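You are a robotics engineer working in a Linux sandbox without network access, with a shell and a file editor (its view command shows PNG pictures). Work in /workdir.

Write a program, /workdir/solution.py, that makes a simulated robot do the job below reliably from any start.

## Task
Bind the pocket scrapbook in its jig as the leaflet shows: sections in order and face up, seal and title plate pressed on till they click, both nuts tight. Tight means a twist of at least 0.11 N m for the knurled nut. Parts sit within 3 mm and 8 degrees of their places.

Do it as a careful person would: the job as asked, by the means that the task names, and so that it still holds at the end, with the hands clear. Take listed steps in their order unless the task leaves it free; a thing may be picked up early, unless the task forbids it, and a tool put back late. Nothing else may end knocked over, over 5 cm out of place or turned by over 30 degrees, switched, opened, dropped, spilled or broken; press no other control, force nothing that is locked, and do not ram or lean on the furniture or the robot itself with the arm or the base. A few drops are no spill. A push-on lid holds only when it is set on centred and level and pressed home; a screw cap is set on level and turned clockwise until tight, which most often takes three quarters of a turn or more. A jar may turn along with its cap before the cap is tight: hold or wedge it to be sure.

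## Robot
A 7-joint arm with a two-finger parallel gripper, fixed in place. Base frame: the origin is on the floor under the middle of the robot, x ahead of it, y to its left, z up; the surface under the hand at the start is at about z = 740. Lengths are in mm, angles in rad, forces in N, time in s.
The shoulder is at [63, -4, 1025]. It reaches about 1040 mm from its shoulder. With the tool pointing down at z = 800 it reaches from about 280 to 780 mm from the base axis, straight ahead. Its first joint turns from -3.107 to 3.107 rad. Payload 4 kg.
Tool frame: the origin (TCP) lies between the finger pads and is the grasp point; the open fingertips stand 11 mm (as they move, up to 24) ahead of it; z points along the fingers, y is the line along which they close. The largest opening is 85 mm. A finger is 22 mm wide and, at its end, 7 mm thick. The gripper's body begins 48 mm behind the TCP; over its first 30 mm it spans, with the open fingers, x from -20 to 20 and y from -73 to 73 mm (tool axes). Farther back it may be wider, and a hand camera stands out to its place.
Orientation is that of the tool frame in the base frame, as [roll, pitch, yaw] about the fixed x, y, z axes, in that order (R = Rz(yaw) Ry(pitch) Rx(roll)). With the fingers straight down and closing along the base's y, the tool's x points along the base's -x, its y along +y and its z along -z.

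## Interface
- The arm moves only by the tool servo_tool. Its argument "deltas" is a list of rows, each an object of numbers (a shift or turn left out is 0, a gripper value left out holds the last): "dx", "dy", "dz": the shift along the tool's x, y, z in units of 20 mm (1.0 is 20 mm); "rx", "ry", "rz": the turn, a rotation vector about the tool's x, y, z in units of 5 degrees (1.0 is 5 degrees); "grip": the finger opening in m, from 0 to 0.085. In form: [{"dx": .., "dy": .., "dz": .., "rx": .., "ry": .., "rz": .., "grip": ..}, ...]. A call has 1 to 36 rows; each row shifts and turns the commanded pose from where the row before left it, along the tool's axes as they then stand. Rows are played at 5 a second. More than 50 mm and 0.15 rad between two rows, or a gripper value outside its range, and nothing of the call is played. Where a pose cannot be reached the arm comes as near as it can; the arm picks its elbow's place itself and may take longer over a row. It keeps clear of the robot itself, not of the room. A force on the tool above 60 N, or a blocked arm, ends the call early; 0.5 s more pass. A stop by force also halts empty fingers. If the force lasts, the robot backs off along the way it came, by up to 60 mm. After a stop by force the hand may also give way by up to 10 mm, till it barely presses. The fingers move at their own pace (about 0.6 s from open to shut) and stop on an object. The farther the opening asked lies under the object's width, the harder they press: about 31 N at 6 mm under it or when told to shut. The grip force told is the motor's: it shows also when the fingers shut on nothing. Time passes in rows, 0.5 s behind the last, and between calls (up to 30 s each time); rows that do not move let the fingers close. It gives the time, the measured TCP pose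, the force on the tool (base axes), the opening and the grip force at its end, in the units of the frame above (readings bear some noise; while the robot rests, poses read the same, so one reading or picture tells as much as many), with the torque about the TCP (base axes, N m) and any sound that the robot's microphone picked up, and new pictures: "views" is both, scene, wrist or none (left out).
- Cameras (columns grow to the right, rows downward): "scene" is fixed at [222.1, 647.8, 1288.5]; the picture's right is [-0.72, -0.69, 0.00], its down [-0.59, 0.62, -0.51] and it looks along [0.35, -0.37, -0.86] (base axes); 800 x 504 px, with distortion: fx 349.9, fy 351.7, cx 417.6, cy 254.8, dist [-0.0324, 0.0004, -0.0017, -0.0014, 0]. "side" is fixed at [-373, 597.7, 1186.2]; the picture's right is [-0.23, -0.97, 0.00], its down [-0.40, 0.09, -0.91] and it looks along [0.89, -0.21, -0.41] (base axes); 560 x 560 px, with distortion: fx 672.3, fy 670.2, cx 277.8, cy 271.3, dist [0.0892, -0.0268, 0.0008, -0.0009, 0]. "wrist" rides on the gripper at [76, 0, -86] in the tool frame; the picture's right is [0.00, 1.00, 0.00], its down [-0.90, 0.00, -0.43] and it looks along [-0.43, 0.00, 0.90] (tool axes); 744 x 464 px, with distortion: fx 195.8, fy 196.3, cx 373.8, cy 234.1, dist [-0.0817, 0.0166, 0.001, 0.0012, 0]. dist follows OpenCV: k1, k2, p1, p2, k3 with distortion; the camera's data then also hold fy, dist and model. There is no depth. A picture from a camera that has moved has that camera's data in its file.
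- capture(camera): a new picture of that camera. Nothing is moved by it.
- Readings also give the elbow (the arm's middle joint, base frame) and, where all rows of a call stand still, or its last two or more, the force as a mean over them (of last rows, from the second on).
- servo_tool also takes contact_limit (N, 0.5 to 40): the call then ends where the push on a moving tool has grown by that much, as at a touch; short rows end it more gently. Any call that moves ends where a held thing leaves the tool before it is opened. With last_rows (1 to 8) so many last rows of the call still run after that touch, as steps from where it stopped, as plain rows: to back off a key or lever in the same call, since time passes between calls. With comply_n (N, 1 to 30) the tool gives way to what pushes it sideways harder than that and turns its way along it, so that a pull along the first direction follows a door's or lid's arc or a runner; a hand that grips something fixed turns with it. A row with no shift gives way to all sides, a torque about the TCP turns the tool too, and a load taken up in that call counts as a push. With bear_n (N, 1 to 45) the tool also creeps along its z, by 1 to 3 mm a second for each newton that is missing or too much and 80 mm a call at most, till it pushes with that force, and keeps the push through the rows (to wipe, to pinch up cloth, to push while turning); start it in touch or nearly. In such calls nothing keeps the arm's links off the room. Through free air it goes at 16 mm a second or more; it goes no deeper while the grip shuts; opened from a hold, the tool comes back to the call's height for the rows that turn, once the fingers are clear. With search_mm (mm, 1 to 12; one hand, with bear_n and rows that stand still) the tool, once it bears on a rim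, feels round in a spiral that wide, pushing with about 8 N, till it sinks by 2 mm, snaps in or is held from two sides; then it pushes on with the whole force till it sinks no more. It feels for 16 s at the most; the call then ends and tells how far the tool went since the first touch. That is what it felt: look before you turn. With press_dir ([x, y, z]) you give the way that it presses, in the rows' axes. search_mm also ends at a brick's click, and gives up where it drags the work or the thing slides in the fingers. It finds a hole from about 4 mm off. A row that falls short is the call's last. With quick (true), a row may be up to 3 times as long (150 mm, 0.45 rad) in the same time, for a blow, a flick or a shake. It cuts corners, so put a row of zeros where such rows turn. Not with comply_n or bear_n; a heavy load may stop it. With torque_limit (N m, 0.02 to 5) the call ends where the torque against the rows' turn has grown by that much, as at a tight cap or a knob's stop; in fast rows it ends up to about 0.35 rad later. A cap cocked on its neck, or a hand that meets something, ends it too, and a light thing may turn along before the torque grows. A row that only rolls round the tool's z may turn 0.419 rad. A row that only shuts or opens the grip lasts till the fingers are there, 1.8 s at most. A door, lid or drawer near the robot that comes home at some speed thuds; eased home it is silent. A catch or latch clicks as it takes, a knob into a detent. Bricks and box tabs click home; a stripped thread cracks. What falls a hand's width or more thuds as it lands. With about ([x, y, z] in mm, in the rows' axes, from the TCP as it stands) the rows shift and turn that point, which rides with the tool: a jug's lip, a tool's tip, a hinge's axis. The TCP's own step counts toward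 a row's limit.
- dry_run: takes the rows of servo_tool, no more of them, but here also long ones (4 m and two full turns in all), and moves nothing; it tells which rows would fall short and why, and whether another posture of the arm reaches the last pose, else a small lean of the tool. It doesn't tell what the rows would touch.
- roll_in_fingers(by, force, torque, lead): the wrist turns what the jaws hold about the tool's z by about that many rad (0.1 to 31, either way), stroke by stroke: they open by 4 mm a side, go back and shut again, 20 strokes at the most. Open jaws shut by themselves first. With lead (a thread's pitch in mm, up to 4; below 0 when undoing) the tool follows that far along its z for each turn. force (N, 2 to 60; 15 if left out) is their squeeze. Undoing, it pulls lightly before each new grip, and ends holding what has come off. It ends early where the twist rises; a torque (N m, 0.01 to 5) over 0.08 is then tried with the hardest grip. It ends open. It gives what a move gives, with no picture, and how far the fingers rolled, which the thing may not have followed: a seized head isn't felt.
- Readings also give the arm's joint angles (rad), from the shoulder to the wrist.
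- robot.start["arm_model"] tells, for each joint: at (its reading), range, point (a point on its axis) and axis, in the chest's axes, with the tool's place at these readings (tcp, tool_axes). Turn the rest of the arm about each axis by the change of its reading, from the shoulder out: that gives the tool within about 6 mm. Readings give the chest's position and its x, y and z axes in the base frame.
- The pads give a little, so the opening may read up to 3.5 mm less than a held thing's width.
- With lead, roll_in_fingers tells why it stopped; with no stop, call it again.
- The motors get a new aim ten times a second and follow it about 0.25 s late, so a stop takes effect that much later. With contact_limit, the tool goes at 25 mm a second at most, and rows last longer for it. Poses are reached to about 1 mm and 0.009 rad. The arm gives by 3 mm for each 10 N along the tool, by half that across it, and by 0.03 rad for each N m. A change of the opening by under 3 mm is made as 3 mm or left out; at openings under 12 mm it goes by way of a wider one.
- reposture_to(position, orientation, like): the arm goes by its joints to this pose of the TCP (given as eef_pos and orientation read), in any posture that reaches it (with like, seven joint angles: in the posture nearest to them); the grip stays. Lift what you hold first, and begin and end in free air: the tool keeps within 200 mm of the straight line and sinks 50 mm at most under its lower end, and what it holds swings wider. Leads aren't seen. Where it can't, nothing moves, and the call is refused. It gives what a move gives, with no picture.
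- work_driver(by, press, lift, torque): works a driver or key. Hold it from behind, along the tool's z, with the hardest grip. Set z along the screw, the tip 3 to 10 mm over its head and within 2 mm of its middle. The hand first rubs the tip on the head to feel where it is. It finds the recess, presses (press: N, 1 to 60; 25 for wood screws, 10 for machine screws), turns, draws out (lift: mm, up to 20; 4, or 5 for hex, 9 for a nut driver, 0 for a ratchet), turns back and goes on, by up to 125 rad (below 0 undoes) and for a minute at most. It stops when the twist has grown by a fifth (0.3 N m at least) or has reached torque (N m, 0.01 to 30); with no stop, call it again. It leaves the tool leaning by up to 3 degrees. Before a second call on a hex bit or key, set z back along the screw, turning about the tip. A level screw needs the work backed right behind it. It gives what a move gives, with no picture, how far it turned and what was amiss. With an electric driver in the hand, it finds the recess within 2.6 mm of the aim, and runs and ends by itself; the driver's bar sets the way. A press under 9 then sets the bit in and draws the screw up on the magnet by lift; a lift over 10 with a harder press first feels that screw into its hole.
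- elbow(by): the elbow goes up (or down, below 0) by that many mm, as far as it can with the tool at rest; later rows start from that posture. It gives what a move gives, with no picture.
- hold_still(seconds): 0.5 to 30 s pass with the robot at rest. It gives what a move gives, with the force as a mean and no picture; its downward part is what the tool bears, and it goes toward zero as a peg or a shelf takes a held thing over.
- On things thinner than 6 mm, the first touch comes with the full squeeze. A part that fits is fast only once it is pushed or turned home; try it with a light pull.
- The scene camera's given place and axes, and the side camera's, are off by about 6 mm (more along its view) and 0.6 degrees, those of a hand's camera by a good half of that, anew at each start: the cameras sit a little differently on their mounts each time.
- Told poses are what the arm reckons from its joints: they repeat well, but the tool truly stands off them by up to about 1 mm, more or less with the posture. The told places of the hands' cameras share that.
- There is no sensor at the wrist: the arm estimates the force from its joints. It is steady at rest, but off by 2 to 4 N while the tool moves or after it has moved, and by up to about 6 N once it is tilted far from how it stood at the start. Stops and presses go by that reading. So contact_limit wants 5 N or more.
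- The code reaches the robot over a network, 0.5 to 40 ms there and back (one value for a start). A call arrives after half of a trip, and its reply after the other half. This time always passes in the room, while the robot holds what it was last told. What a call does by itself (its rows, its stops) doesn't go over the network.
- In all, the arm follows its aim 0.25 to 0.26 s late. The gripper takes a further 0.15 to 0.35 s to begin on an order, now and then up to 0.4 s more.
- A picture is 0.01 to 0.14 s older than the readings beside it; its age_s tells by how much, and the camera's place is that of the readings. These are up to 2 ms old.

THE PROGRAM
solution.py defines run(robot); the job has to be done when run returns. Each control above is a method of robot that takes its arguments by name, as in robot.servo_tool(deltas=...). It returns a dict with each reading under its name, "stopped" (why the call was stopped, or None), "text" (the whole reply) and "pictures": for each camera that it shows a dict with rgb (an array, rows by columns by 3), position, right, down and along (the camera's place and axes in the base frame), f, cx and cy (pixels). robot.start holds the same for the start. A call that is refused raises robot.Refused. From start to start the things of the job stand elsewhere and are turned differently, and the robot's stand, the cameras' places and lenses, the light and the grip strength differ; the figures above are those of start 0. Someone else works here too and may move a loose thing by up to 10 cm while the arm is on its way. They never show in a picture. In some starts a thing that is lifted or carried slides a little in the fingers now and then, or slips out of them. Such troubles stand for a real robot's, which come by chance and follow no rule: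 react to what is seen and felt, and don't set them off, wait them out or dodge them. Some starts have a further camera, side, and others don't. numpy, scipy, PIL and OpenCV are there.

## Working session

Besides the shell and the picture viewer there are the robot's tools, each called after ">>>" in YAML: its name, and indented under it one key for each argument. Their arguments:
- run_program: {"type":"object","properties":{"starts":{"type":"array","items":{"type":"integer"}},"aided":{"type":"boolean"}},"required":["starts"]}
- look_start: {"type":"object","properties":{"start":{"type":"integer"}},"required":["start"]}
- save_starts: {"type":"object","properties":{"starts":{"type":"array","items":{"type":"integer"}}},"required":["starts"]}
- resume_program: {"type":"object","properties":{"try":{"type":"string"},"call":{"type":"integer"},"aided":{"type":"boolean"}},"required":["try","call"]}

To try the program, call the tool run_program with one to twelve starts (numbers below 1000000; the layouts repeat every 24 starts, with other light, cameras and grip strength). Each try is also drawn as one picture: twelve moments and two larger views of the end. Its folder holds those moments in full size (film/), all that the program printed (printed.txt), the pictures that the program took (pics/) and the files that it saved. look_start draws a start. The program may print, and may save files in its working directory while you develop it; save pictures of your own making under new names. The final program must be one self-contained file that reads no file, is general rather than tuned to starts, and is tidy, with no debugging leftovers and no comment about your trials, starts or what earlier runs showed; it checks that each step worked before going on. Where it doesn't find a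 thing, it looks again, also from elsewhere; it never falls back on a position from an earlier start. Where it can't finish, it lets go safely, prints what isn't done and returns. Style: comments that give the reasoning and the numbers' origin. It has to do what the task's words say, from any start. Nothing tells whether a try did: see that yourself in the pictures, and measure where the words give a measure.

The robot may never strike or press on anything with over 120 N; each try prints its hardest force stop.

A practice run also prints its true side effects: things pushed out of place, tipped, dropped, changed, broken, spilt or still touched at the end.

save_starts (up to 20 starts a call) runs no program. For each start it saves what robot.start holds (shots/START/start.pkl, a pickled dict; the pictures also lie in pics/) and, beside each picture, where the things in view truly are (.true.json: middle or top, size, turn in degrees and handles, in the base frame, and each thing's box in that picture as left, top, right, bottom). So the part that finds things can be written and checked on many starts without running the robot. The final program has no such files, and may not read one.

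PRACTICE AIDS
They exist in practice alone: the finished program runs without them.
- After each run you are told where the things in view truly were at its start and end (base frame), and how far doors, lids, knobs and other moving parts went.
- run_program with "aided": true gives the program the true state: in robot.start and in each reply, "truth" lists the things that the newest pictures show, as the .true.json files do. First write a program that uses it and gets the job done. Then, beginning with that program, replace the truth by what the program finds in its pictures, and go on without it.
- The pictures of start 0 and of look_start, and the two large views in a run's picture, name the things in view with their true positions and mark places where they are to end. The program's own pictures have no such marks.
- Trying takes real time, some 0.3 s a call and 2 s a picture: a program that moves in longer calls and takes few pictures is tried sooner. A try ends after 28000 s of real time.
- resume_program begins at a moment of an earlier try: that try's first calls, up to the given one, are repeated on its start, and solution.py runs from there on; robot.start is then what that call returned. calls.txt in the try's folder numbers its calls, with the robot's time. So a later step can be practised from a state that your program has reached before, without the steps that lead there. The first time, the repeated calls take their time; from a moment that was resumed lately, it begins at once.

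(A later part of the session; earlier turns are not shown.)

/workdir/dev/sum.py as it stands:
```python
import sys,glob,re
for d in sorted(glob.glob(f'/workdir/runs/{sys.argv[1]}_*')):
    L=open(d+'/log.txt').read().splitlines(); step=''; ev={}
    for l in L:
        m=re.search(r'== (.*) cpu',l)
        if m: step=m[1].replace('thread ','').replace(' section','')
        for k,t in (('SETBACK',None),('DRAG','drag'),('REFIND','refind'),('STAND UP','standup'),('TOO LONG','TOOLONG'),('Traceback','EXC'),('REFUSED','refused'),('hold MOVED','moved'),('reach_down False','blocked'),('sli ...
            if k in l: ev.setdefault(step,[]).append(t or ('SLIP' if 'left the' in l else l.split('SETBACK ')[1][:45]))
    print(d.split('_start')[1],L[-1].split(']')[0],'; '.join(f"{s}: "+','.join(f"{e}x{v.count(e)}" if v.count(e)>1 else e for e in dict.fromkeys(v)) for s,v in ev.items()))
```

>>> run_program:
  starts: [228,229,230,231,232,233,234,235,236,237,238,239]

```text
start 228: the program ran to its end; ended at 1160 s after 635 calls; force stops 1, the hardest at 60 N; side effects: none; picture: runs/053_start228/film.png
truly, at the start (base frame, mm): binding jig middle [491.0, 244.0, 751.0], turned -45.0 degrees; back cover middle [265.0, 263.0, 783.0], turned -49.0 degrees; road map section middle [745.0, 120.0, 753.0], turned -50.0 degrees; marbled section middle [149.0, 395.0, 753.0], turned -48.0 degrees; ledger section middle [642.0, 26.0, 753.0], turned -46.0 degrees; bus ticket section middle [371.0, 355.0, 753.0], turned -50.0 degrees; postage section middle [805.0, 55.0, 753.0], turned -50.0 degrees; music section middle [207.0, 329.0, 753.0], turned -48.0 degrees; blue patterned section middle [686.0, 185.0, 753.0], turned -46.0 degrees; moth section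 middle [255.0, 487.0, 753.0], turned -50.0 degrees; dictionary section middle [701.0, -39.0, 753.0], turned -50.0 degrees; shell section middle [313.0, 421.0, 753.0], turned -48.0 degrees; front cover middle [582.0, 91.0, 753.0], turned -48.0 degrees; brass spine strip middle [608.0, 333.0, 752.0], turned 72.0 degrees; bee seal medallion middle [387.0, 132.0, 754.0], turned -59.0 degrees; title plate middle [420.0, 77.0, 753.0], turned -59.0 degrees
truly, at the end (base frame, mm): binding jig middle [491.0, 244.0, 751.0], turned -45.0 degrees; back cover middle [491.0, 244.0, 789.0], turned -45.0 degrees; road map section middle [491.0, 244.0, 763.0], turned -45.0 degrees; marbled section middle [492.0, 244.0, 768.0], turned -45.0 degrees; ledger section middle [491.0, 244.0, 772.0], turned -45.0 degrees; bus ticket section middle [492.0, 244.0, 777.0], turned -45.0 degrees; postage section middle [491.0, 244.0, 781.0], turned -44.0 degrees; music section middle [491.0, 244.0, 785.0], turned -45.0 degrees; blue patterned section middle [491.0, 244.0, 790.0], turned -45.0 degrees; moth section middle [491.0, 244.0, 794.0], turned -45.0 degrees; dictionary section middle [491.0, 244.0, 799.0], turned -45.0 degrees; shell section middle [491.0, 244.0, 803.0], turned -44.0 degrees; front cover middle [491.0, 245.0, 808.0], turned -44.0 degrees; brass spine strip middle [478.0, 258.0, 810.0], turned 135.0 degrees; bee seal medallion middle [481.0, 221.0, 812.0], turned -44.0 degrees; title plate middle [515.0, 256.0, 811.0], turned -45.0 degrees
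The scrapbook is bound.

start 229: the program ran to its end; ended at 1208 s after 693 calls; force stops 0; side effects: none; picture: runs/053_start229/film.png
truly, at the start (base frame, mm): binding jig middle [633.0, 103.0, 751.0], turned -45.0 degrees; back cover middle [417.0, 67.0, 783.0], turned 157.0 degrees; road map section middle [820.0, -24.0, 753.0], turned -39.0 degrees; marbled section middle [330.0, 223.0, 753.0], turned -48.0 degrees; ledger section middle [737.0, -136.0, 753.0], turned -35.0 degrees; bus ticket section middle [552.0, 182.0, 753.0], turned -50.0 degrees; postage section middle [891.0, -77.0, 753.0], turned -39.0 degrees; music section middle [388.0, 157.0, 753.0], turned -48.0 degrees; blue patterned section middle [750.0, 28.0, 753.0], turned -35.0 degrees; moth section middle [436.0, 315.0, 753.0], turned -50.0 degrees; dictionary section middle [807.0, -189.0, 753.0], turned -39.0 degrees; shell section middle [494.0, 249.0, 753.0], turned -48.0 degrees; front cover middle [666.0, -84.0, 753.0], turned -37.0 degrees; brass spine strip middle [722.0, 186.0, 752.0], turned 36.0 degrees; bee seal medallion middle [503.0, -15.0, 754.0], turned -36.0 degrees; title plate middle [555.0, -53.0, 753.0], turned -36.0 degrees
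truly, at the end (base frame, mm): binding jig middle [633.0, 102.0, 751.0], turned -45.0 degrees; back cover middle [633.0, 103.0, 789.0], turned -45.0 degrees; road map section middle [633.0, 102.0, 763.0], turned -45.0 degrees; marbled section middle [632.0, 102.0, 768.0], turned -45.0 degrees; ledger section middle [632.0, 102.0, 772.0], turned -45.0 degrees; bus ticket section middle [632.0, 102.0, 777.0], turned -45.0 degrees; postage section middle [632.0, 102.0, 781.0], turned -45.0 degrees; music section middle [632.0, 102.0, 785.0], turned -45.0 degrees; blue patterned section middle [632.0, 103.0, 790.0], turned -45.0 degrees; moth section middle [633.0, 103.0, 794.0], turned -45.0 degrees; dictionary section middle [633.0, 103.0, 799.0], turned -45.0 degrees; shell section middle [632.0, 103.0, 803.0], turned -45.0 degrees; front cover middle [633.0, 103.0, 808.0], turned -45.0 degrees; brass spine strip middle [619.0, 116.0, 810.0], turned 135.0 degrees; bee seal medallion middle [622.0, 79.0, 812.0], turned -45.0 degrees; title plate middle [656.0, 114.0, 811.0], turned -44.0 degrees
The scrapbook is bound.

start 230: the program ran to its end; ended at 952 s after 626 calls; force stops 0; side effects: none; picture: runs/053_start230/film.png
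truly, at the start (base frame, mm): binding jig middle [385.0, -492.0, 751.0], turned -135.0 degrees; back cover middle [581.0, -152.0, 774.0], turned -167.0 degrees; road map section middle [252.0, -658.0, 753.0], turned -140.0 degrees; marbled section middle [498.0, -184.0, 753.0], turned -134.0 degrees; ledger section middle [157.0, -555.0, 753.0], turned -136.0 degrees; bus ticket section middle [474.0, -407.0, 753.0], turned -136.0 degrees; postage section middle [187.0, -718.0, 753.0], turned -140.0 degrees; music section middle [436.0, -247.0, 753.0], turned -134.0 degrees; blue patterned section middle [317.0, -599.0, 753.0], turned -136.0 degrees; moth section middle [598.0, -282.0, 753.0], turned -136.0 degrees; dictionary section middle [92.0, -614.0, 753.0], turned -140.0 degrees; shell section middle [536.0, -345.0, 753.0], turned -134.0 degrees; front cover middle [222.0, -495.0, 753.0], turned -138.0 degrees; brass spine strip middle [493.0, -551.0, 752.0], turned -31.0 degrees; bee seal medallion middle [281.0, -360.0, 754.0], turned -144.0 degrees; title plate middle [229.0, -397.0, 753.0], turned -144.0 degrees
truly, at the end (base frame, mm): binding jig middle [385.0, -492.0, 751.0], turned -135.0 degrees; back cover middle [385.0, -492.0, 789.0], turned -135.0 degrees; road map section middle [386.0, -492.0, 763.0], turned -135.0 degrees; marbled section middle [385.0, -492.0, 768.0], turned -135.0 degrees; ledger section middle [386.0, -492.0, 772.0], turned -135.0 degrees; bus ticket section middle [386.0, -492.0, 777.0], turned -135.0 degrees; postage section middle [385.0, -491.0, 781.0], turned -135.0 degrees; music section middle [385.0, -491.0, 786.0], turned -135.0 degrees; blue patterned section middle [386.0, -491.0, 790.0], turned -135.0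 degrees; moth section middle [385.0, -491.0, 794.0], turned -135.0 degrees; dictionary section middle [386.0, -491.0, 799.0], turned -135.0 degrees; shell section middle [386.0, -492.0, 803.0], turned -135.0 degrees; front cover middle [386.0, -492.0, 808.0], turned -134.0 degrees; brass spine strip middle [399.0, -478.0, 810.0], turned 46.0 degrees; bee seal medallion middle [363.0, -481.0, 812.0], turned -137.0 degrees; title plate middle [397.0, -515.0, 811.0], turned -135.0 degrees
EXCEPTION

start 231: the program ran to its end; ended at 1154 s after 639 calls; force stops 0; side effects: none; picture: runs/053_start231/film.png
truly, at the start (base frame, mm): binding jig middle [275.0, 520.0, 751.0], turned 0.0 degrees; back cover middle [151.0, 423.0, 783.0], turned 3.0 degrees; road map section middle [533.0, 562.0, 753.0], turned -10.0 degrees; marbled section middle [-24.0, 413.0, 753.0], turned 4.0 degrees; ledger section middle [514.0, 423.0, 753.0], turned -6.0 degrees; bus ticket section middle [143.0, 562.0, 753.0], turned 2.0 degrees; postage section middle [620.0, 550.0, 753.0], turned -10.0 degrees; music section middle [64.0, 418.0, 753.0], turned 4.0 degrees; blue patterned section middle [446.0, 574.0, 753.0], turned -6.0 degrees; moth section middle [-32.0, 552.0, 753.0], turned 2.0 degrees; dictionary section middle [601.0, 411.0, 753.0], turned -10.0 degrees; shell section middle [56.0, 557.0, 753.0], turned 4.0 degrees; front cover middle [426.0, 435.0, 753.0], turned -8.0 degrees; brass spine strip middle [281.0, 657.0, 752.0], turned 99.0 degrees; bee seal medallion middle [245.0, 374.0, 754.0], turned 22.0 degrees; title plate middle [304.0, 398.0, 753.0], turned 22.0 degrees
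truly, at the end (base frame, mm): binding jig middle [331.0, 518.0, 751.0], turned 17.0 degrees; back cover middle [331.0, 517.0, 789.0], turned 17.0 degrees; road map section middle [331.0, 518.0, 763.0], turned 18.0 degrees; marbled section middle [331.0, 517.0, 768.0], turned 17.0 degrees; ledger section middle [331.0, 517.0, 772.0], turned 18.0 degrees; bus ticket section middle [331.0, 518.0, 777.0], turned 17.0 degrees; postage section middle [331.0, 517.0, 781.0], turned 18.0 degrees; music section middle [331.0, 517.0, 785.0], turned 18.0 degrees; blue patterned section middle [331.0, 517.0, 790.0], turned 18.0 degrees; moth section middle [331.0, 517.0, 794.0], turned 18.0 degrees; dictionary section middle [331.0, 518.0, 799.0], turned 17.0 degrees; shell section middle [331.0, 518.0, 803.0], turned 17.0 degrees; front cover middle [331.0, 518.0, 808.0], turned 18.0 degrees; brass spine strip middle [312.0, 511.0, 810.0], turned -163.0 degrees; bee seal medallion middle [347.0, 497.0, 812.0], turned 17.0 degrees; title plate middle [332.0, 543.0, 811.0], turned 17.0 degrees
The scrapbook is bound.

start 232: the program ran to its end; ended at 1139 s after 638 calls; force stops 0; side effects: none; picture: runs/053_start232/film.png
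truly, at the start (base frame, mm): binding jig middle [325.0, 470.0, 751.0], turned 0.0 degrees; back cover middle [161.0, 389.0, 783.0], turned 19.0 degrees; road map section middle [520.0, 467.0, 753.0], turned 0.0 degrees; marbled section middle [-4.0, 375.0, 753.0], turned 0.0 degrees; ledger section middle [525.0, 327.0, 753.0], turned 4.0 degrees; bus ticket section middle [174.0, 512.0, 753.0], turned -2.0 degrees; postage section middle [608.0, 470.0, 753.0], turned 0.0 degrees; music section middle [84.0, 373.0, 753.0], turned 0.0 degrees; blue patterned section middle [432.0, 464.0, 753.0], turned 4.0 degrees; moth section middle [-2.0, 515.0, 753.0], turned -2.0 degrees; dictionary section middle [613.0, 331.0, 753.0], turned 0.0 degrees; shell section middle [86.0, 513.0, 753.0], turned 0.0 degrees; front cover middle [437.0, 324.0, 753.0], turned 2.0 degrees; brass spine strip middle [304.0, 589.0, 752.0], turned 88.0 degrees; bee seal medallion middle [258.0, 339.0, 754.0], turned -14.0 degrees; title plate middle [320.0, 323.0, 753.0], turned -14.0 degrees
truly, at the end (base frame, mm): binding jig middle [325.0, 470.0, 751.0], turned 0.0 degrees; back cover middle [325.0, 470.0, 789.0], turned 0.0 degrees; road map section middle [325.0, 470.0, 763.0], turned 1.0 degrees; marbled section middle [325.0, 470.0, 768.0], turned 0.0 degrees; ledger section middle [325.0, 471.0, 772.0], turned 0.0 degrees; bus ticket section middle [325.0, 470.0, 777.0], turned 0.0 degrees; postage section middle [325.0, 471.0, 781.0], turned 0.0 degrees; music section middle [325.0, 470.0, 785.0], turned 1.0 degrees; blue patterned section middle [325.0, 470.0, 790.0], turned 1.0 degrees; moth section middle [325.0, 471.0, 794.0], turned 1.0 degrees; dictionary section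 middle [325.0, 471.0, 799.0], turned 1.0 degrees; shell section middle [325.0, 470.0, 803.0], turned 1.0 degrees; front cover middle [325.0, 471.0, 808.0], turned 1.0 degrees; brass spine strip middle [306.0, 470.0, 810.0], turned -179.0 degrees; bee seal medallion middle [334.0, 447.0, 812.0], turned -1.0 degrees; title plate middle [333.0, 495.0, 811.0], turned 1.0 degrees
The scrapbook is bound.

start 233: the program ran to its end; ended at 1164 s after 661 calls; force stops 0; side effects: none; picture: runs/053_start233/film.png
truly, at the start (base frame, mm): binding jig middle [325.0, 520.0, 751.0], turned 0.0 degrees; back cover middle [-59.0, 454.0, 772.0], turned 5.0 degrees; road map section middle [563.0, 531.0, 753.0], turned 0.0 degrees; marbled section middle [25.0, 402.0, 753.0], turned 0.0 degrees; ledger section middle [568.0, 391.0, 753.0], turned 4.0 degrees; bus ticket section middle [204.0, 538.0, 753.0], turned -2.0 degrees; postage section middle [651.0, 535.0, 753.0], turned 0.0 degrees; music section middle [113.0, 400.0, 753.0], turned 0.0 degrees; blue patterned section middle [475.0, 528.0, 753.0], turned 4.0 degrees; moth section middle [28.0, 542.0, 753.0], turned -2.0 degrees; dictionary section middle [656.0, 395.0, 753.0], turned 0.0 degrees; shell section middle [116.0, 540.0, 753.0], turned 0.0 degrees; front cover middle [481.0, 388.0, 753.0], turned 2.0 degrees; brass spine strip middle [323.0, 647.0, 752.0], turned 87.0 degrees; bee seal medallion middle [297.0, 378.0, 754.0], turned -15.0 degrees; title plate middle [358.0, 361.0, 753.0], turned -15.0 degrees
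truly, at the end (base frame, mm): binding jig middle [325.0, 520.0, 751.0], turned 0.0 degrees; back cover middle [325.0, 520.0, 789.0], turned -1.0 degrees; road map section middle [325.0, 519.0, 763.0], turned 0.0 degrees; marbled section middle [325.0, 519.0, 768.0], turned 0.0 degrees; ledger section middle [325.0, 519.0, 772.0], turned -1.0 degrees; bus ticket section middle [325.0, 519.0, 777.0], turned -1.0 degrees; postage section middle [325.0, 519.0, 781.0], turned -1.0 degrees; music section middle [325.0, 519.0, 785.0], turned -1.0 degrees; blue patterned section middle [325.0, 519.0, 790.0], turned -1.0 degrees; moth section middle [325.0, 519.0, 794.0], turned -1.0 degrees; dictionary section middle [325.0, 520.0, 799.0], turned -1.0 degrees; shell section middle [325.0, 520.0, 803.0], turned 0.0 degrees; front cover middle [325.0, 520.0, 808.0], turned 0.0 degrees; brass spine strip middle [306.0, 520.0, 810.0], turned 180.0 degrees; bee seal medallion middle [334.0, 496.0, 812.0], turned -1.0 degrees; title plate middle [334.0, 544.0, 811.0], turned 0.0 degrees
The scrapbook is bound.

start 234: the program ran to its end; ended at 1328 s after 755 calls; force stops 0; side effects: none; picture: runs/053_start234/film.png
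truly, at the start (base frame, mm): binding jig middle [491.0, 456.0, 751.0], turned -45.0 degrees; back cover middle [304.0, 541.0, 782.0], turned -51.0 degrees; road map section middle [669.0, 346.0, 753.0], turned -39.0 degrees; marbled section middle [227.0, 670.0, 753.0], turned -49.0 degrees; ledger section middle [584.0, 235.0, 753.0], turned -35.0 degrees; bus ticket section middle [448.0, 624.0, 753.0], turned -51.0 degrees; postage section middle [739.0, 292.0, 753.0], turned -39.0 degrees; music section middle [284.0, 602.0, 753.0], turned -49.0 degrees; blue patterned section middle [599.0, 399.0, 753.0], turned -35.0 degrees; moth section middle [335.0, 759.0, 753.0], turned -51.0 degrees; dictionary section middle [654.0, 181.0, 753.0], turned -39.0 degrees; shell section middle [391.0, 692.0, 753.0], turned -49.0 degrees; front cover middle [514.0, 288.0, 753.0], turned -37.0 degrees; brass spine strip middle [583.0, 551.0, 752.0], turned 30.0 degrees; bee seal medallion middle [357.0, 416.0, 754.0], turned -41.0 degrees; title plate middle [405.0, 374.0, 753.0], turned -41.0 degrees
truly, at the end (base frame, mm): binding jig middle [491.0, 456.0, 751.0], turned -45.0 degrees; back cover middle [491.0, 456.0, 789.0], turned -45.0 degrees; road map section middle [492.0, 457.0, 763.0], turned -44.0 degrees; marbled section middle [492.0, 457.0, 768.0], turned -44.0 degrees; ledger section middle [492.0, 457.0, 772.0], turned -44.0 degrees; bus ticket section middle [492.0, 457.0, 777.0], turned -45.0 degrees; postage section middle [492.0, 456.0, 781.0], turned -44.0 degrees; music section middle [492.0, 457.0, 785.0], turned -45.0 degrees; blue patterned section middle [492.0, 457.0, 790.0], turned -45.0 degrees; moth section middle [491.0, 457.0, 794.0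], turned -45.0 degrees; dictionary section middle [491.0, 457.0, 799.0], turned -45.0 degrees; shell section middle [491.0, 456.0, 803.0], turned -44.0 degrees; front cover middle [492.0, 457.0, 808.0], turned -44.0 degrees; brass spine strip middle [478.0, 470.0, 810.0], turned -44.0 degrees; bee seal medallion middle [481.0, 434.0, 812.0], turned -41.0 degrees; title plate middle [515.0, 468.0, 811.0], turned -45.0 degrees
The scrapbook is bound.

start 235: the program ran to its end; ended at 1161 s after 652 calls; force stops 0; side effects: none; picture: runs/053_start235/film.png
truly, at the start (base frame, mm): binding jig middle [622.0, 158.0, 751.0], turned -31.0 degrees; back cover middle [420.0, 206.0, 783.0], turned -29.0 degrees; road map section middle [808.0, 7.0, 753.0], turned -48.0 degrees; marbled section middle [292.0, 311.0, 753.0], turned -41.0 degrees; ledger section middle [706.0, -90.0, 753.0], turned -44.0 degrees; bus ticket section middle [517.0, 298.0, 753.0], turned -43.0 degrees; postage section middle [868.0, -57.0, 753.0], turned -48.0 degrees; music section middle [358.0, 253.0, 753.0], turned -41.0 degrees; blue patterned section middle [747.0, 71.0, 753.0], turned -44.0 degrees; moth section middle [386.0, 416.0, 753.0], turned -43.0 degrees; dictionary section middle [767.0, -153.0, 753.0], turned -48.0 degrees; shell section middle [451.0, 357.0, 753.0], turned -41.0 degrees; front cover middle [646.0, -26.0, 753.0], turned -46.0 degrees; brass spine strip middle [798.0, 221.0, 752.0], turned 47.0 degrees; bee seal medallion middle [507.0, 83.0, 754.0], turned -35.0 degrees; title plate middle [559.0, 46.0, 753.0], turned -35.0 degrees
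truly, at the end (base frame, mm): binding jig middle [622.0, 158.0, 751.0], turned -31.0 degrees; back cover middle [622.0, 158.0, 789.0], turned -31.0 degrees; road map section middle [622.0, 158.0, 763.0], turned -31.0 degrees; marbled section middle [622.0, 158.0, 768.0], turned -31.0 degrees; ledger section middle [622.0, 158.0, 772.0], turned -31.0 degrees; bus ticket section middle [622.0, 158.0, 777.0], turned -31.0 degrees; postage section middle [622.0, 158.0, 781.0], turned -31.0 degrees; music section middle [622.0, 158.0, 785.0], turned -31.0 degrees; blue patterned section middle [622.0, 158.0, 790.0], turned -31.0 degrees; moth section middle [622.0, 158.0, 794.0], turned -31.0 degrees; dictionary section middle [622.0, 158.0, 799.0], turned -31.0 degrees; shell section middle [621.0, 158.0, 803.0], turned -31.0 degrees; front cover middle [622.0, 158.0, 808.0], turned -31.0 degrees; brass spine strip middle [605.0, 168.0, 810.0], turned 149.0 degrees; bee seal medallion middle [617.0, 133.0, 812.0], turned -31.0 degrees; title plate middle [642.0, 174.0, 811.0], turned -31.0 degrees
The scrapbook is bound.

start 236: the program ran to its end; ended at 1130 s after 627 calls; force stops 0; side effects: none; picture: runs/053_start236/film.png
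truly, at the start (base frame, mm): binding jig middle [375.0, 470.0, 751.0], turned 0.0 degrees; back cover middle [210.0, 329.0, 783.0], turned 150.0 degrees; road map section middle [582.0, 479.0, 753.0], turned 11.0 degrees; marbled section middle [28.0, 356.0, 753.0], turned 4.0 degrees; ledger section middle [615.0, 343.0, 753.0], turned 15.0 degrees; bus ticket section middle [196.0, 505.0, 753.0], turned 2.0 degrees; postage section middle [668.0, 499.0, 753.0], turned 11.0 degrees; music section middle [116.0, 361.0, 753.0], turned 4.0 degrees; blue patterned section middle [497.0, 458.0, 753.0], turned 15.0 degrees; moth section middle [21.0, 496.0, 753.0], turned 2.0 degrees; dictionary section middle [700.0, 363.0, 753.0], turned 11.0 degrees; shell section middle [108.0, 501.0, 753.0], turned 4.0 degrees; front cover middle [529.0, 322.0, 753.0], turned 13.0 degrees; brass spine strip middle [429.0, 615.0, 752.0], turned 63.0 degrees; bee seal medallion middle [309.0, 326.0, 754.0], turned 16.0 degrees; title plate middle [371.0, 343.0, 753.0], turned 16.0 degrees
truly, at the end (base frame, mm): binding jig middle [375.0, 470.0, 751.0], turned 0.0 degrees; back cover middle [375.0, 470.0, 789.0], turned 0.0 degrees; road map section middle [375.0, 470.0, 763.0], turned 0.0 degrees; marbled section middle [374.0, 470.0, 768.0], turned 0.0 degrees; ledger section middle [375.0, 470.0, 772.0], turned 0.0 degrees; bus ticket section middle [374.0, 471.0, 777.0], turned 0.0 degrees; postage section middle [375.0, 470.0, 781.0], turned 0.0 degrees; music section middle [374.0, 471.0, 785.0], turned 0.0 degrees; blue patterned section middle [374.0, 470.0, 790.0], turned 0.0 degrees; moth section middle [375.0, 471.0, 794.0], turned 0.0 degrees; dictionary section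 middle [374.0, 471.0, 799.0], turned 1.0 degrees; shell section middle [375.0, 471.0, 803.0], turned 0.0 degrees; front cover middle [375.0, 471.0, 808.0], turned 0.0 degrees; brass spine strip middle [355.0, 470.0, 810.0], turned 180.0 degrees; bee seal medallion middle [384.0, 447.0, 812.0], turned 0.0 degrees; title plate middle [384.0, 495.0, 811.0], turned 0.0 degrees
The scrapbook is bound.

start 237: the program ran to its end; ended at 1182 s after 672 calls; force stops 1, the hardest at 60 N; side effects: none; picture: runs/053_start237/film.png
truly, at the start (base frame, mm): binding jig middle [425.0, 470.0, 751.0], turned 0.0 degrees; back cover middle [312.0, 372.0, 783.0], turned 4.0 degrees; road map section middle [655.0, 475.0, 753.0], turned 0.0 degrees; marbled section middle [139.0, 339.0, 753.0], turned 9.0 degrees; ledger section middle [659.0, 335.0, 753.0], turned 4.0 degrees; bus ticket section middle [294.0, 501.0, 753.0], turned 7.0 degrees; postage section middle [743.0, 477.0, 753.0], turned 0.0 degrees; music section middle [226.0, 351.0, 753.0], turned 9.0 degrees; blue patterned section middle [567.0, 473.0, 753.0], turned 4.0 degrees; moth section middle [120.0, 477.0, 753.0], turned 7.0 degrees; dictionary section middle [747.0, 337.0, 753.0], turned 0.0 degrees; shell section middle [207.0, 489.0, 753.0], turned 9.0 degrees; front cover middle [571.0, 333.0, 753.0], turned 2.0 degrees; brass spine strip middle [444.0, 622.0, 752.0], turned 61.0 degrees; bee seal medallion middle [412.0, 351.0, 754.0], turned 1.0 degrees; title plate middle [476.0, 353.0, 753.0], turned 1.0 degrees
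truly, at the end (base frame, mm): binding jig middle [425.0, 470.0, 751.0], turned 0.0 degrees; back cover middle [425.0, 470.0, 789.0], turned -1.0 degrees; road map section middle [425.0, 470.0, 763.0], turned -1.0 degrees; marbled section middle [425.0, 470.0, 768.0], turned -1.0 degrees; ledger section middle [425.0, 469.0, 772.0], turned -1.0 degrees; bus ticket section middle [425.0, 469.0, 777.0], turned -1.0 degrees; postage section middle [426.0, 470.0, 781.0], turned -1.0 degrees; music section middle [425.0, 470.0, 785.0], turned -1.0 degrees; blue patterned section middle [425.0, 470.0, 790.0], turned -1.0 degrees; moth section middle [425.0, 470.0, 794.0], turned -1.0 degrees; dictionary section middle [425.0, 470.0, 799.0], turned -1.0 degrees; shell section middle [425.0, 470.0, 803.0], turned -1.0 degrees; front cover middle [425.0, 470.0, 808.0], turned 0.0 degrees; brass spine strip middle [406.0, 470.0, 810.0], turned 179.0 degrees; bee seal medallion middle [433.0, 446.0, 812.0], turned 0.0 degrees; title plate middle [434.0, 494.0, 811.0], turned 0.0 degrees
The scrapbook is bound.

start 238: the program ran to its end; ended at 1198 s after 691 calls; force stops 1, the hardest at 60 N; side effects: none; picture: runs/053_start238/film.png
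truly, at the start (base frame, mm): binding jig middle [425.0, 470.0, 751.0], turned 0.0 degrees; back cover middle [309.0, 362.0, 783.0], turned 3.0 degrees; road map section middle [617.0, 453.0, 753.0], turned -2.0 degrees; marbled section middle [134.0, 353.0, 753.0], turned 4.0 degrees; ledger section middle [618.0, 313.0, 753.0], turned 2.0 degrees; bus ticket section middle [302.0, 502.0, 753.0], turned 2.0 degrees; postage section middle [705.0, 454.0, 753.0], turned -2.0 degrees; music section middle [221.0, 358.0, 753.0], turned 4.0 degrees; blue patterned section middle [529.0, 453.0, 753.0], turned 2.0 degrees; moth section middle [126.0, 493.0, 753.0], turned 2.0 degrees; dictionary section middle [706.0, 314.0, 753.0], turned -2.0 degrees; shell section middle [214.0, 498.0, 753.0], turned 4.0 degrees; front cover middle [530.0, 313.0, 753.0], turned 0.0 degrees; brass spine strip middle [461.0, 578.0, 752.0], turned 91.0 degrees; bee seal medallion middle [394.0, 355.0, 754.0], turned -14.0 degrees; title plate middle [456.0, 340.0, 753.0], turned -14.0 degrees
truly, at the end (base frame, mm): binding jig middle [425.0, 470.0, 751.0], turned 0.0 degrees; back cover middle [425.0, 470.0, 789.0], turned -1.0 degrees; road map section middle [425.0, 470.0, 763.0], turned 0.0 degrees; marbled section middle [425.0, 470.0, 768.0], turned 0.0 degrees; ledger section middle [425.0, 470.0, 772.0], turned -1.0 degrees; bus ticket section middle [424.0, 469.0, 777.0], turned -1.0 degrees; postage section middle [425.0, 470.0, 781.0], turned 0.0 degrees; music section middle [425.0, 470.0, 785.0], turned 0.0 degrees; blue patterned section middle [425.0, 470.0, 790.0], turned 0.0 degrees; moth section middle [425.0, 470.0, 794.0], turned 0.0 degrees; dictionary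 section middle [425.0, 470.0, 799.0], turned 0.0 degrees; shell section middle [425.0, 470.0, 803.0], turned 0.0 degrees; front cover middle [425.0, 470.0, 808.0], turned 0.0 degrees; brass spine strip middle [406.0, 470.0, 810.0], turned 180.0 degrees; bee seal medallion middle [434.0, 446.0, 812.0], turned 1.0 degrees; title plate middle [434.0, 494.0, 811.0], turned 0.0 degrees
The scrapbook is bound.

start 239: the program ran to its end; ended at 1154 s after 663 calls; force stops 0; side effects: none; picture: runs/053_start239/film.png
truly, at the start (base frame, mm): binding jig middle [350.0, 527.0, 751.0], turned -45.0 degrees; back cover middle [145.0, 513.0, 781.0], turned 54.0 degrees; road map section middle [564.0, 375.0, 753.0], turned -53.0 degrees; marbled section middle [51.0, 665.0, 753.0], turned -50.0 degrees; ledger section middle [455.0, 288.0, 753.0], turned -49.0 degrees; bus ticket section middle [270.0, 616.0, 753.0], turned -52.0 degrees; postage section middle [619.0, 307.0, 753.0], turned -53.0 degrees; music section middle [106.0, 597.0, 753.0], turned -50.0 degrees; blue patterned section middle [509.0, 444.0, 753.0], turned -49.0 degrees; moth section middle [160.0, 753.0, 753.0], turned -52.0 degrees; dictionary section middle [509.0, 219.0, 753.0], turned -53.0 degrees; shell section middle [215.0, 684.0, 753.0], turned -50.0 degrees; front cover middle [400.0, 357.0, 753.0], turned -51.0 degrees; brass spine strip middle [435.0, 627.0, 752.0], turned 34.0 degrees; bee seal medallion middle [231.0, 410.0, 754.0], turned -49.0 degrees; title plate middle [273.0, 362.0, 753.0], turned -49.0 degrees
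truly, at the end (base frame, mm): binding jig middle [350.0, 527.0, 751.0], turned -45.0 degrees; back cover middle [350.0, 527.0, 789.0], turned -45.0 degrees; road map section middle [350.0, 527.0, 763.0], turned -45.0 degrees; marbled section middle [350.0, 527.0, 768.0], turned -44.0 degrees; ledger section middle [350.0, 527.0, 772.0], turned -44.0 degrees; bus ticket section middle [349.0, 527.0, 777.0], turned -44.0 degrees; postage section middle [350.0, 526.0, 781.0], turned -45.0 degrees; music section middle [350.0, 527.0, 785.0], turned -45.0 degrees; blue patterned section middle [350.0, 527.0, 790.0], turned -45.0 degrees; moth section middle [350.0, 527.0, 794.0], turned -45.0 degrees; dictionary section middle [350.0, 527.0, 799.0], turned -44.0 degrees; shell section middle [350.0, 528.0, 803.0], turned -45.0 degrees; front cover middle [350.0, 527.0, 808.0], turned -45.0 degrees; brass spine strip middle [337.0, 540.0, 810.0], turned -45.0 degrees; bee seal medallion middle [339.0, 504.0, 812.0], turned -45.0 degrees; title plate middle [373.0, 538.0, 811.0], turned -46.0 degrees
The scrapbook is bound.
```

```bash
cd /workdir; cp -r src /tmp/src_053; python dev/sum.py 053 | cut -c1-260; tail -32 runs/053_start230/log.txt | cut -c1-200; grep -h "  roll (" runs/053_start22[89]/log.txt | cut -c1-230 | head -9
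```

```text
228 [1160 c635 v186 marbled: moved; blue patterned: SLIP; press_on title plate: moved; press_on seal: moved; brass strip: bump; screw_on_nut: refind,moved
229 [1208 c693 v180 lay_back_cover: moved; moth: moved
230 [952 c626 v176 marbled: moved; moth: moved; brass strip: bump; screw_on_nut: drag,EXC
231 [1154 c639 v185 lay_back_cover: refind; screw_on_nut: moved,refind
232 [1139 c638 v178 brass strip: bumpx2; screw_on_nut: movedx3,refind
233 [1164 c661 v173 dictionary: refind; brass strip: moved; screw_on_nut: moved
234 [1328 c755 v217 moth: moved; shell: refind; front cover: bump; press_on title plate: moved,the title plate doesn't click; screw_on_nut: moved,SLIP
235 [1162 c652 v176 
236 [1130 c627 v171 lay_back_cover: moved; marbled: moved
237 [1182 c672 v179 screw_on_nut: moved
238 [1198 c691 v187 lay_back_cover: moved; road map: moved; press_on seal: movedx2; brass strip: bump,moved; screw_on_nut: moved,SLIPx2,refindx2
239 [1154 c663 v179 lay_back_cover: moved; brass strip: movedx2; screw_on_nut: moved
    r=old(*a,**k)
  File "solution.py", line 2235, in offer
    self.fetch(part)
    ~~~~~~~~~~^^^^^^
  File "solution.py", line 2053, in fetch
    self.take(part)
    ~~~~~~~~~^^^^^^
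  File "solution.py", line 1964, in take
    track, grasp = self.close_in(part)
                   ~~~~~~~~~~~~~^^^^^^
  File "solution.py", line 2551, in new
    r=old(*a,**k)
  File "solution.py", line 1907, in close_in
    self.drag(part, track)
    ~~~~~~~~~^^^^^^^^^^^^^
  File "solution.py", line 2551, in new
    r=old(*a,**k)
  File "solution.py", line 2146, in drag
    for end in () if on_book else self.drag_ends(part, pose, relief):
               ^^^^^^^^^^^^^^^^^^^^^^^^^^^^^^^^^^^^^^^^^^^^^^^^^^^^^
  File "solution.py", line 2111, in drag_ends
    for end in list(relief.slide(part, pose, way, inset))[4::5]:
               ~~~~^^^^^^^^^^^^^^^^^^^^^^^^^^^^^^^^^^^^^^
  File "solution.py", line 1577, in slide
    under, after = pose(part.underside(inset)), self.settled(part, pose.shifted(5 * way), inset)
                                                ~~~~~~~~~~~~^^^^^^^^^^^^^^^^^^^^^^^^^^^^^^^^^^^^
  File "solution.py", line 1568, in settled
    z, *slope = linprog((1, 0, 0), -rows, -self.at(under), bounds=(None, None)).x
    ^^^^^^^^^
TypeError: cannot unpack non-iterable NoneType object

[952 c626 v176] END cpu 60
[753 c543 v177]   roll (-19.0,33.3,840.4 y-78.5 t0.4) [0.04, 0.36, 0.06] op 24.4 sw 0.46 j7 -2.279 ['fingers rolled: 10.001', 'strokes: 4']
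[804 c552 v177]   roll (-17.8,33.3,841.8 y-78.6 t0.5) [0.1, 0.26, 0.09] op 22.9 sw 0.34 j7 -2.37 ['fingers rolled: 10.001', 'strokes: 4']
[852 c559 v177]   roll (-18.8,34.3,841.8 y-78.5 t0.5) [-0.03, 0.21, -0.12] op 23.9 sw 0.37 j7 -2.344 ['fingers rolled: 10.001', 'strokes: 4']
[903 c565 v177]   roll (-18.1,34.5,841.9 y-90.6 t0.2) [0.04, 0.19, -0.15] op 23.9 sw 0.38 j7 -2.552 ['fingers rolled: 6.981', 'strokes: 5', 'stopped: the twist at the wrist rose to the torque asked for']
[1000 c608 v186]   roll (-18.6,-35.5,839.8 y-80.1 t0.4) [-0.18, 0.09, -0.07] op 23.9 sw 0.36 j7 -2.258 ['fingers rolled: 10.001', 'strokes: 4']
[1049 c615 v186]   roll (-18.5,-36.4,841.0 y-80.3 t0.2) [0.02, 0.27, 0.05] op 24.4 sw 0.37 j7 -2.262 ['fingers rolled: 10.001', 'strokes: 4']
[1099 c622 v186]   roll (-18.8,-36.3,841.3 y-80.4 t0.2) [-0.22, 0.12, -0.02] op 24.7 sw 0.36 j7 -2.265 ['fingers rolled: 10.001', 'strokes: 4']
[1152 c629 v186]   roll (-19.9,-35.6,841.4 y17.7 t0.4) [-0.03, 0.24, 0.05] op 23.9 sw 0.08 j7 -0.873 ['fingers rolled: 8.063', 'strokes: 5', 'stopped: the twist at the wrist rose to the torque asked for']
[768 c570 v169]   roll (-18.9,35.7,842.0 y-97.2 t0.3) [-0.08, 0.04, -0.14] op 24.8 sw 0.46 j7 -2.381 ['fingers rolled: 10.001', 'strokes: 4']
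```

```bash
cd /workdir; grep -n "screw_on_nut\|note\|DRAG\|grasp\|EXCEPTION" runs/053_start230/log.txt | tail -30; tail -30 runs/053_start230/printed.txt | cut -c1-200
```

```text
127:[347 c262 v90]  grasp blue patterned section (124.0,27.8,755.6 y-0.4 t0.0) side 90 lean [0. 0.] roll 21 cover 8.9 open 68 at [0. 0.] doubt 4.7
141:[371 c284 v98]  grasp moth section (-298.8,2.2,755.3 y-0.4 t0.0) side 90 lean [0. 0.] roll -18 cover 8.9 open 68 at [0. 0.] doubt 8.5
155:[401 c309 v106]  grasp dictionary section (293.9,-119.4,755.7 y-4.5 t0.1) side 90 lean [0. 0.] roll 37 cover 8.9 open 68 at [0. 0.] doubt 4.2
169:[427 c332 v114]  grasp shell section (-210.9,2.8,755.4 y1.7 t0.0) side 90 lean [0. 0.] roll -8 cover 8.9 open 68 at [0. 0.] doubt 4.5
183:[457 c360 v122]  grasp front cover (118.0,-112.2,753.8 y-2.5 t0.0) side 90 lean [0. 0.] roll 24 cover 7.5 open 70 at [0. 0.] doubt 6.5
197:[485 c384 v131]   note title plate [('(44.8,-177.2,756.0 y-8.9 t0.0)', 0.85)]
199:[489 c387 v132]  grasp title plate (44.3,-177.2,756.0 y-8.1 t0.0) side 0 lean [0. 0.] roll -76 cover 4.5 open 28 at [0. 0.] doubt 3.0
215:[524 c415 v138]   note seal [('(-19.2,-167.4,757.9 y-8.1 t0.0)', 0.7)]
217:[527 c418 v139]  grasp seal (-19.2,-167.4,758.0 y-8.1 t0.0) side 0 lean [0. 0.] roll -85 cover 6.5 open 38 at [0. 0.] doubt 6.0
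234:[562 c446 v146]   note brass strip [('(-33.7,118.3,753.8 y-75.7 t0.4)', 0.73)]
235:[568 c448 v147]   note brass strip [('(-33.7,118.1,752.5 y-75.8 t0.7)', 0.91), ('(-101.2,98.5,751.9 y-71.9 t1.2)', 0.51)]
237:[571 c451 v148]  grasp brass strip (-33.3,118.2,753.9 y-75.8 t0.0) side 90 lean [0. 0.] roll -69 cover 7.5 open 25 at [0. 0.] doubt 1.7
252:[599 c476 v156] == screw_on_nut cpu 55
254:[602 c478 v157]   note nut [('(178.3,117.2,750.5 y135.1 t0.0)', 0.83), ('(-133.7,86.5,750.5 y135.1 t0.0)', 0.7)]
255:[606 c481 v158]   note nut [('(178.4,116.8,750.5 y135.1 t0.0)', 0.87)]
257:[608 c484 v159]  grasp nut (178.8,117.5,753.5 y135.1 t0.0) side 285 lean [ 0. 10.] roll -7 cover 9.5 open 30 at [ 0. -2.] doubt 2.6
265:[633 c502 v161]   note nut [('(211.8,24.8,753.4 y135.1 t0.0)', 0.87)]
266:[634 c504 v162]   note nut [('(211.7,24.8,753.4 y135.1 t0.0)', 0.87)]
268:[637 c507 v163]  grasp nut (211.7,24.8,753.5 y135.1 t0.0) side 285 lean [0. 0.] roll -1 cover 9.0 open 30 at [0. 0.] doubt 2.6
296:[894 c581 v166] == screw_on_nut cpu 58
298:[899 c587 v169]   note nut [('(-133.6,86.9,750.5 y135.1 t0.0)', 0.82)]
300:[904 c591 v170]  grasp nut (-133.6,87.0,756.5 y135.1 t0.0) side 315 lean [0. 0.] roll -1 cover 4.5 open 30 at [0. 0.] doubt 3.6
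304:[917 c600 v171]   note nut [('(-134.6,86.6,756.5 y135.1 t0.0)', 0.82)]
306:[920 c603 v172]  grasp nut (-134.8,86.6,756.5 y135.1 t0.0) side 30 lean [0. 0.] roll 73 cover 4.5 open 30 at [0. 0.] doubt 3.6
310:[935 c612 v173]   note nut [('(-134.0,86.7,756.5 y135.1 t0.0)', 0.82)]
312:[938 c615 v174]  grasp nut (-133.9,86.7,756.5 y135.1 t0.0) side 255 lean [0. 0.] roll -61 cover 4.6 open 30 at [0. 0.] doubt 3.6
316:[950 c624 v175]   note nut [('(-133.9,86.9,756.5 y135.1 t0.0)', 0.85)]
318:[952 c626 v176]  DRAG nut (-133.9,87.0,756.5 y135.1 t0.0)
331:  File "solution.py", line 2449, in screw_on_nut
345:    track, grasp = self.close_in(part)
EXCEPTION
```

```bash
cd /workdir; cat src/57_grasp.py
```

```text
# ---------------------------------------------------------------- choosing a grasp

FINGER_HALF = 11.0
PITCHES = either_way(3, 6, *range(10, 51, 5))
LEAST_COVER = 1.2  # mm of a part's edge that the pads need


@functools.cache
def hand_points(opening):
    """Points all over the hand, a few mm apart, in the tool frame: gripper, camera housing and wrist."""
    wrist = np.array([48 * heading(k * math.pi / 4) + z * UP for k in range(8) for z in (-110, -310)])
    hulls = hand_hulls(opening) + [box_corners((50, 100), (-25, 25), (-75, -130)), wrist]
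    points = np.vstack([(hull[:, None] * share + hull * (1 - share)).reshape(-1, 3)
                        for hull in hulls for share in np.linspace(0, 0.5, 5)])
    return np.vstack([*hulls, points[np.unique(np.round(points / 4), axis=0, return_index=True)[1]]])


@functools.cache
def tip_points(opening):
    across = np.array([0, 4, 7.5]) + opening / 2
    return box_corners(np.linspace(-FINGER_HALF, FINGER_HALF, 7), np.r_[across, -across], (fingertip(opening),))


class Relief:
    """A map of the heights round a point: all that is known to lie there but the part at that point, widened by a cell."""

    CELL, CELLS = 1.5, 170

    def __init__(self, stock, centre):
        steps = np.arange(-self.CELLS, self.CELLS + 1) * self.CELL
        points = box_corners(steps + centre[0], steps + centre[1], (JIG_TOP,))
        tops = [stock.book.height_at(points)]
        tops += [box_height(pose, half, points) for pose, half in stock.blocks(centre)
                 if level_gap(pose.p, centre) < 260 + max(half)]
        self.heights = cv2.dilate(np.maximum(np.max(tops, 0), TABLE).reshape(len(steps), -1), np.ones((3, 3)))
        self.corner = points[0, :2]

    def at(self, points):
        cells = np.clip(np.round((points[..., :2] - self.corner) / self.CELL).astype(int), 0, 2 * self.CELLS)
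        return self.heights[cells[..., 0], cells[..., 1]]

    def depth(self, points):
        """How deep (mm) the deepest of these points lies in something; below 0 if all are clear."""
        return (self.at(points) - points[..., 2]).max()

    def settled(self, part, pose, inset):
        """The pose that a part sinks to: on the plane, lowest at its middle, that clears all under it but its rim."""
        under = pose(part.underside(inset))
        rows = np.c_[np.ones(len(under)), under[:, :2] - pose.p[:2]]
        z, *slope = linprog((1, 0, 0), -rows, -self.at(under), bounds=(None, None)).x
        lean = unit(np.array([slope[1], -slope[0], 0])) * math.atan(math.hypot(*slope))
        sunk = Pose(at_height(pose.p, z + part.thick), turn(lean) @ turn(UP * pose.yaw))
        return sunk if sunk.p[2] < pose.p[2] + 2 else pose

    def slide(self, part, pose, way, inset):
        """The poses that a part takes every 5 mm as it is drawn this way, up to where it would bump into something."""
        pose = self.settled(part, pose, inset)
        for _ in range(30):
            under, after = pose(part.underside(inset)), self.settled(part, pose.shifted(5 * way), inset)
            bumps = (self.at(under + 7 * way) > np.maximum(self.at(under), under[:, 2]) + 2).any()
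            if bumps or after.p[2] > pose.p[2] + 0.3:
                return
            yield (pose := after)


class Grasp:
    """A way to hold a part. tool is the tool's pose in the part's frame.

    A pitch (about the line on which the jaws close) or a roll leans the hand back toward the robot, for parts
    that an upright hand can't reach, or away from what a part leans on.
    """

    def __init__(self, part, side, pitch, roll, shift, slack):
        pitched = downward(side) @ turn((0, math.radians(pitch), 0))
        R = pitched @ turn((math.radians(roll), 0, 0))
        higher, corner = part.width / 2 * abs(R[2, 1]), FINGER_HALF * abs(pitched[2, 0])
        depth = max(part.thick - part.tips, higher + 4 - part.stands)
        # Leaning fingers meet the part with their lowest corner, so they go on till that is at its middle.
        tip = np.array([*part.grip_at, -depth]) + shift * heading(side) + FINGER_HALF * at_height(pitched[:, 2], 0)
        self.part, self.side = part, side
        self.width = part.width * math.cos(math.radians(roll))
        self.opening = min(round(self.width + 2 * slack), 85)
        self.tool = Pose(tip - R[:, 2] * fingertip(self.width), R)
        self.way_out = UP - 0.5 * at_height(pitched[:, 2], 0) + math.tan(math.radians(roll)) * pitched[:, 1]
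        self.cover = part.stands + depth - higher + 0.75 * corner  # how much of the edge the higher pad has
        self.stroke = part.stands + depth + higher + corner  # from where the lower one clears the part
        self.room = 0.0  # under the fingertips, once they are shut
        self.upright = abs(pitch) <= part.most_pitch and abs(roll) <= part.most_roll and abs(shift) <= part.most_shift
        self.back = self.upright * (64 if part.small else 35)  # mm; this starts the camera more nearly over the part

    def over(self, pose, height=0.0, back=0.0):
        """The tool's pose on its way in to a part at pose."""
        return pose @ self.tool.shifted(height * self.way_out - back * heading(self.side))

    def way_in(self, pose):
        """Poses down a slope and then straight down, so near together that no corner of the book fits between them."""
        slope = [self.over(pose, 30 + share * (50 if self.part.small else 45), share * self.back)
                 for share in np.linspace(1, 0, 7)]
        return slope + [self.over(pose, height) for height in (18, 10, 4, 0)]

    def keep_clear(self, pose, relief):
        """Takes the part higher up where the fingertips would meet something."""
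        tips = self.over(pose)(np.vstack([tip_points(self.opening), tip_points(round(self.width))]))
        room = -relief.depth(tips)
        if self.part.small:  # whatever it lies on is likely to be wider
            room = min(room, pose.local(tips)[:, 2].min() + self.part.thick)
        lift = max(0.5 - room, 0.0)
        self.tool, self.cover, self.room = self.tool.shifted(lift * UP), self.cover - lift, room + lift

    def spin_for(self, seat):
        """The seat, turned as the part allows, that suits the wrist best; None if the hand can't get there."""
        seats = [seat.spun(spin) for spin in self.part.spins]
        seats = [s for s in seats if self.upright and in_reach(self.over(s)) and in_reach(self.over(s, 50))]
        return min(seats, key=lambda s: abs(stance(self.over(s))[0]), default=None)


def crowding(tools, opening, point, stock, headroom=15.0):
    """How far (mm) the hand stands out of the space known to be free, when it works at this point."""
    points, at = hand_points(opening), stock.layout.local(point)
    hand = np.vstack([stock.layout.local(tool(points)) for tool in tools])
    height = hand[:, 2] + JIG_TOP - TABLE
    beside = np.abs(hand[:, 0]).max() - max(FREE_SIDE, abs(at[0]) + 25)
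    behind = (hand[:, 1] - 0.5 * height).max() - max(FREE_BACK, at[1] + 15)
    low = RAILS + headroom - TABLE - height[np.tile(points[:, 2] < -40, len(tools))].min()  # the body over the racks
    return max(beside, 0) + max(behind, 0) + 10 * max(low, 0)


def choose_grasp(part, pose, stock, relief, failed=(), most=150.0):
    """The easiest grasp on a part at pose, best one that can take it straight to the book; None if there is none.

    Costs are in degrees of pitch, up to most. failed holds tool poses and openings that came to nothing.
    """
    rolls = [roll for roll in part.rolls if abs(roll) <= part.most_level_roll + math.degrees(pose.tilt)]
    choices = [(abs(pitch) + 3 * abs(roll) + shift ** 2 / 100 + 3 * (part.slack - slack), side, pitch, roll, shift, slack)
               for side, pitch, roll, shift, slack
               in itertools.product(part.sides, PITCHES, rolls, part.shifts, (part.slack, 2.5))]
    chosen, least = None, most
    for cost, *choice in sorted(choices):
        if cost >= least:
            break
        grasp = Grasp(part, *choice)
        if not in_reach(grasp.over(pose)):
            continue
        grasp.keep_clear(pose, relief)
        tool = grasp.over(pose)
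        if grasp.cover < LEAST_COVER + 0.5 or not in_reach(grasp.over(pose, 25)):
            continue
        cost += abs(stance(tool)[0]) + 15 * max(3.8 - grasp.cover, 0)
        cost += 25 * (grasp.spin_for(stock.book.seat(part)) is None)  # it would have to be set down and taken again
        for other, opening in failed:  # with the hand turned half round, the fingers come to the same places
            apart = level_gap(tool.p, other.p) / 20 + np.linalg.norm(np.cross(tool.R[:, 1:].T, other.R[:, 1:].T))
            cost += ramp(apart + abs(opening - grasp.opening) / 8, 1, 0) * (20 + 5 * tool.R[:, 0] @ other.R[:, 0])
        for back, extra in ((grasp.back, 0), (0, 20)):
            if cost + extra < least:
                grasp.back = back
                way = grasp.way_in(pose)
                extra += crowding([way[0], way[-1]], grasp.opening, pose.p, stock)
                if cost + extra < least and all(relief.depth(step(hand_points(grasp.opening))) < 0.5 for step in way[::-1]):
                    chosen, least = grasp, cost + extra
                    break
    return chosen
```

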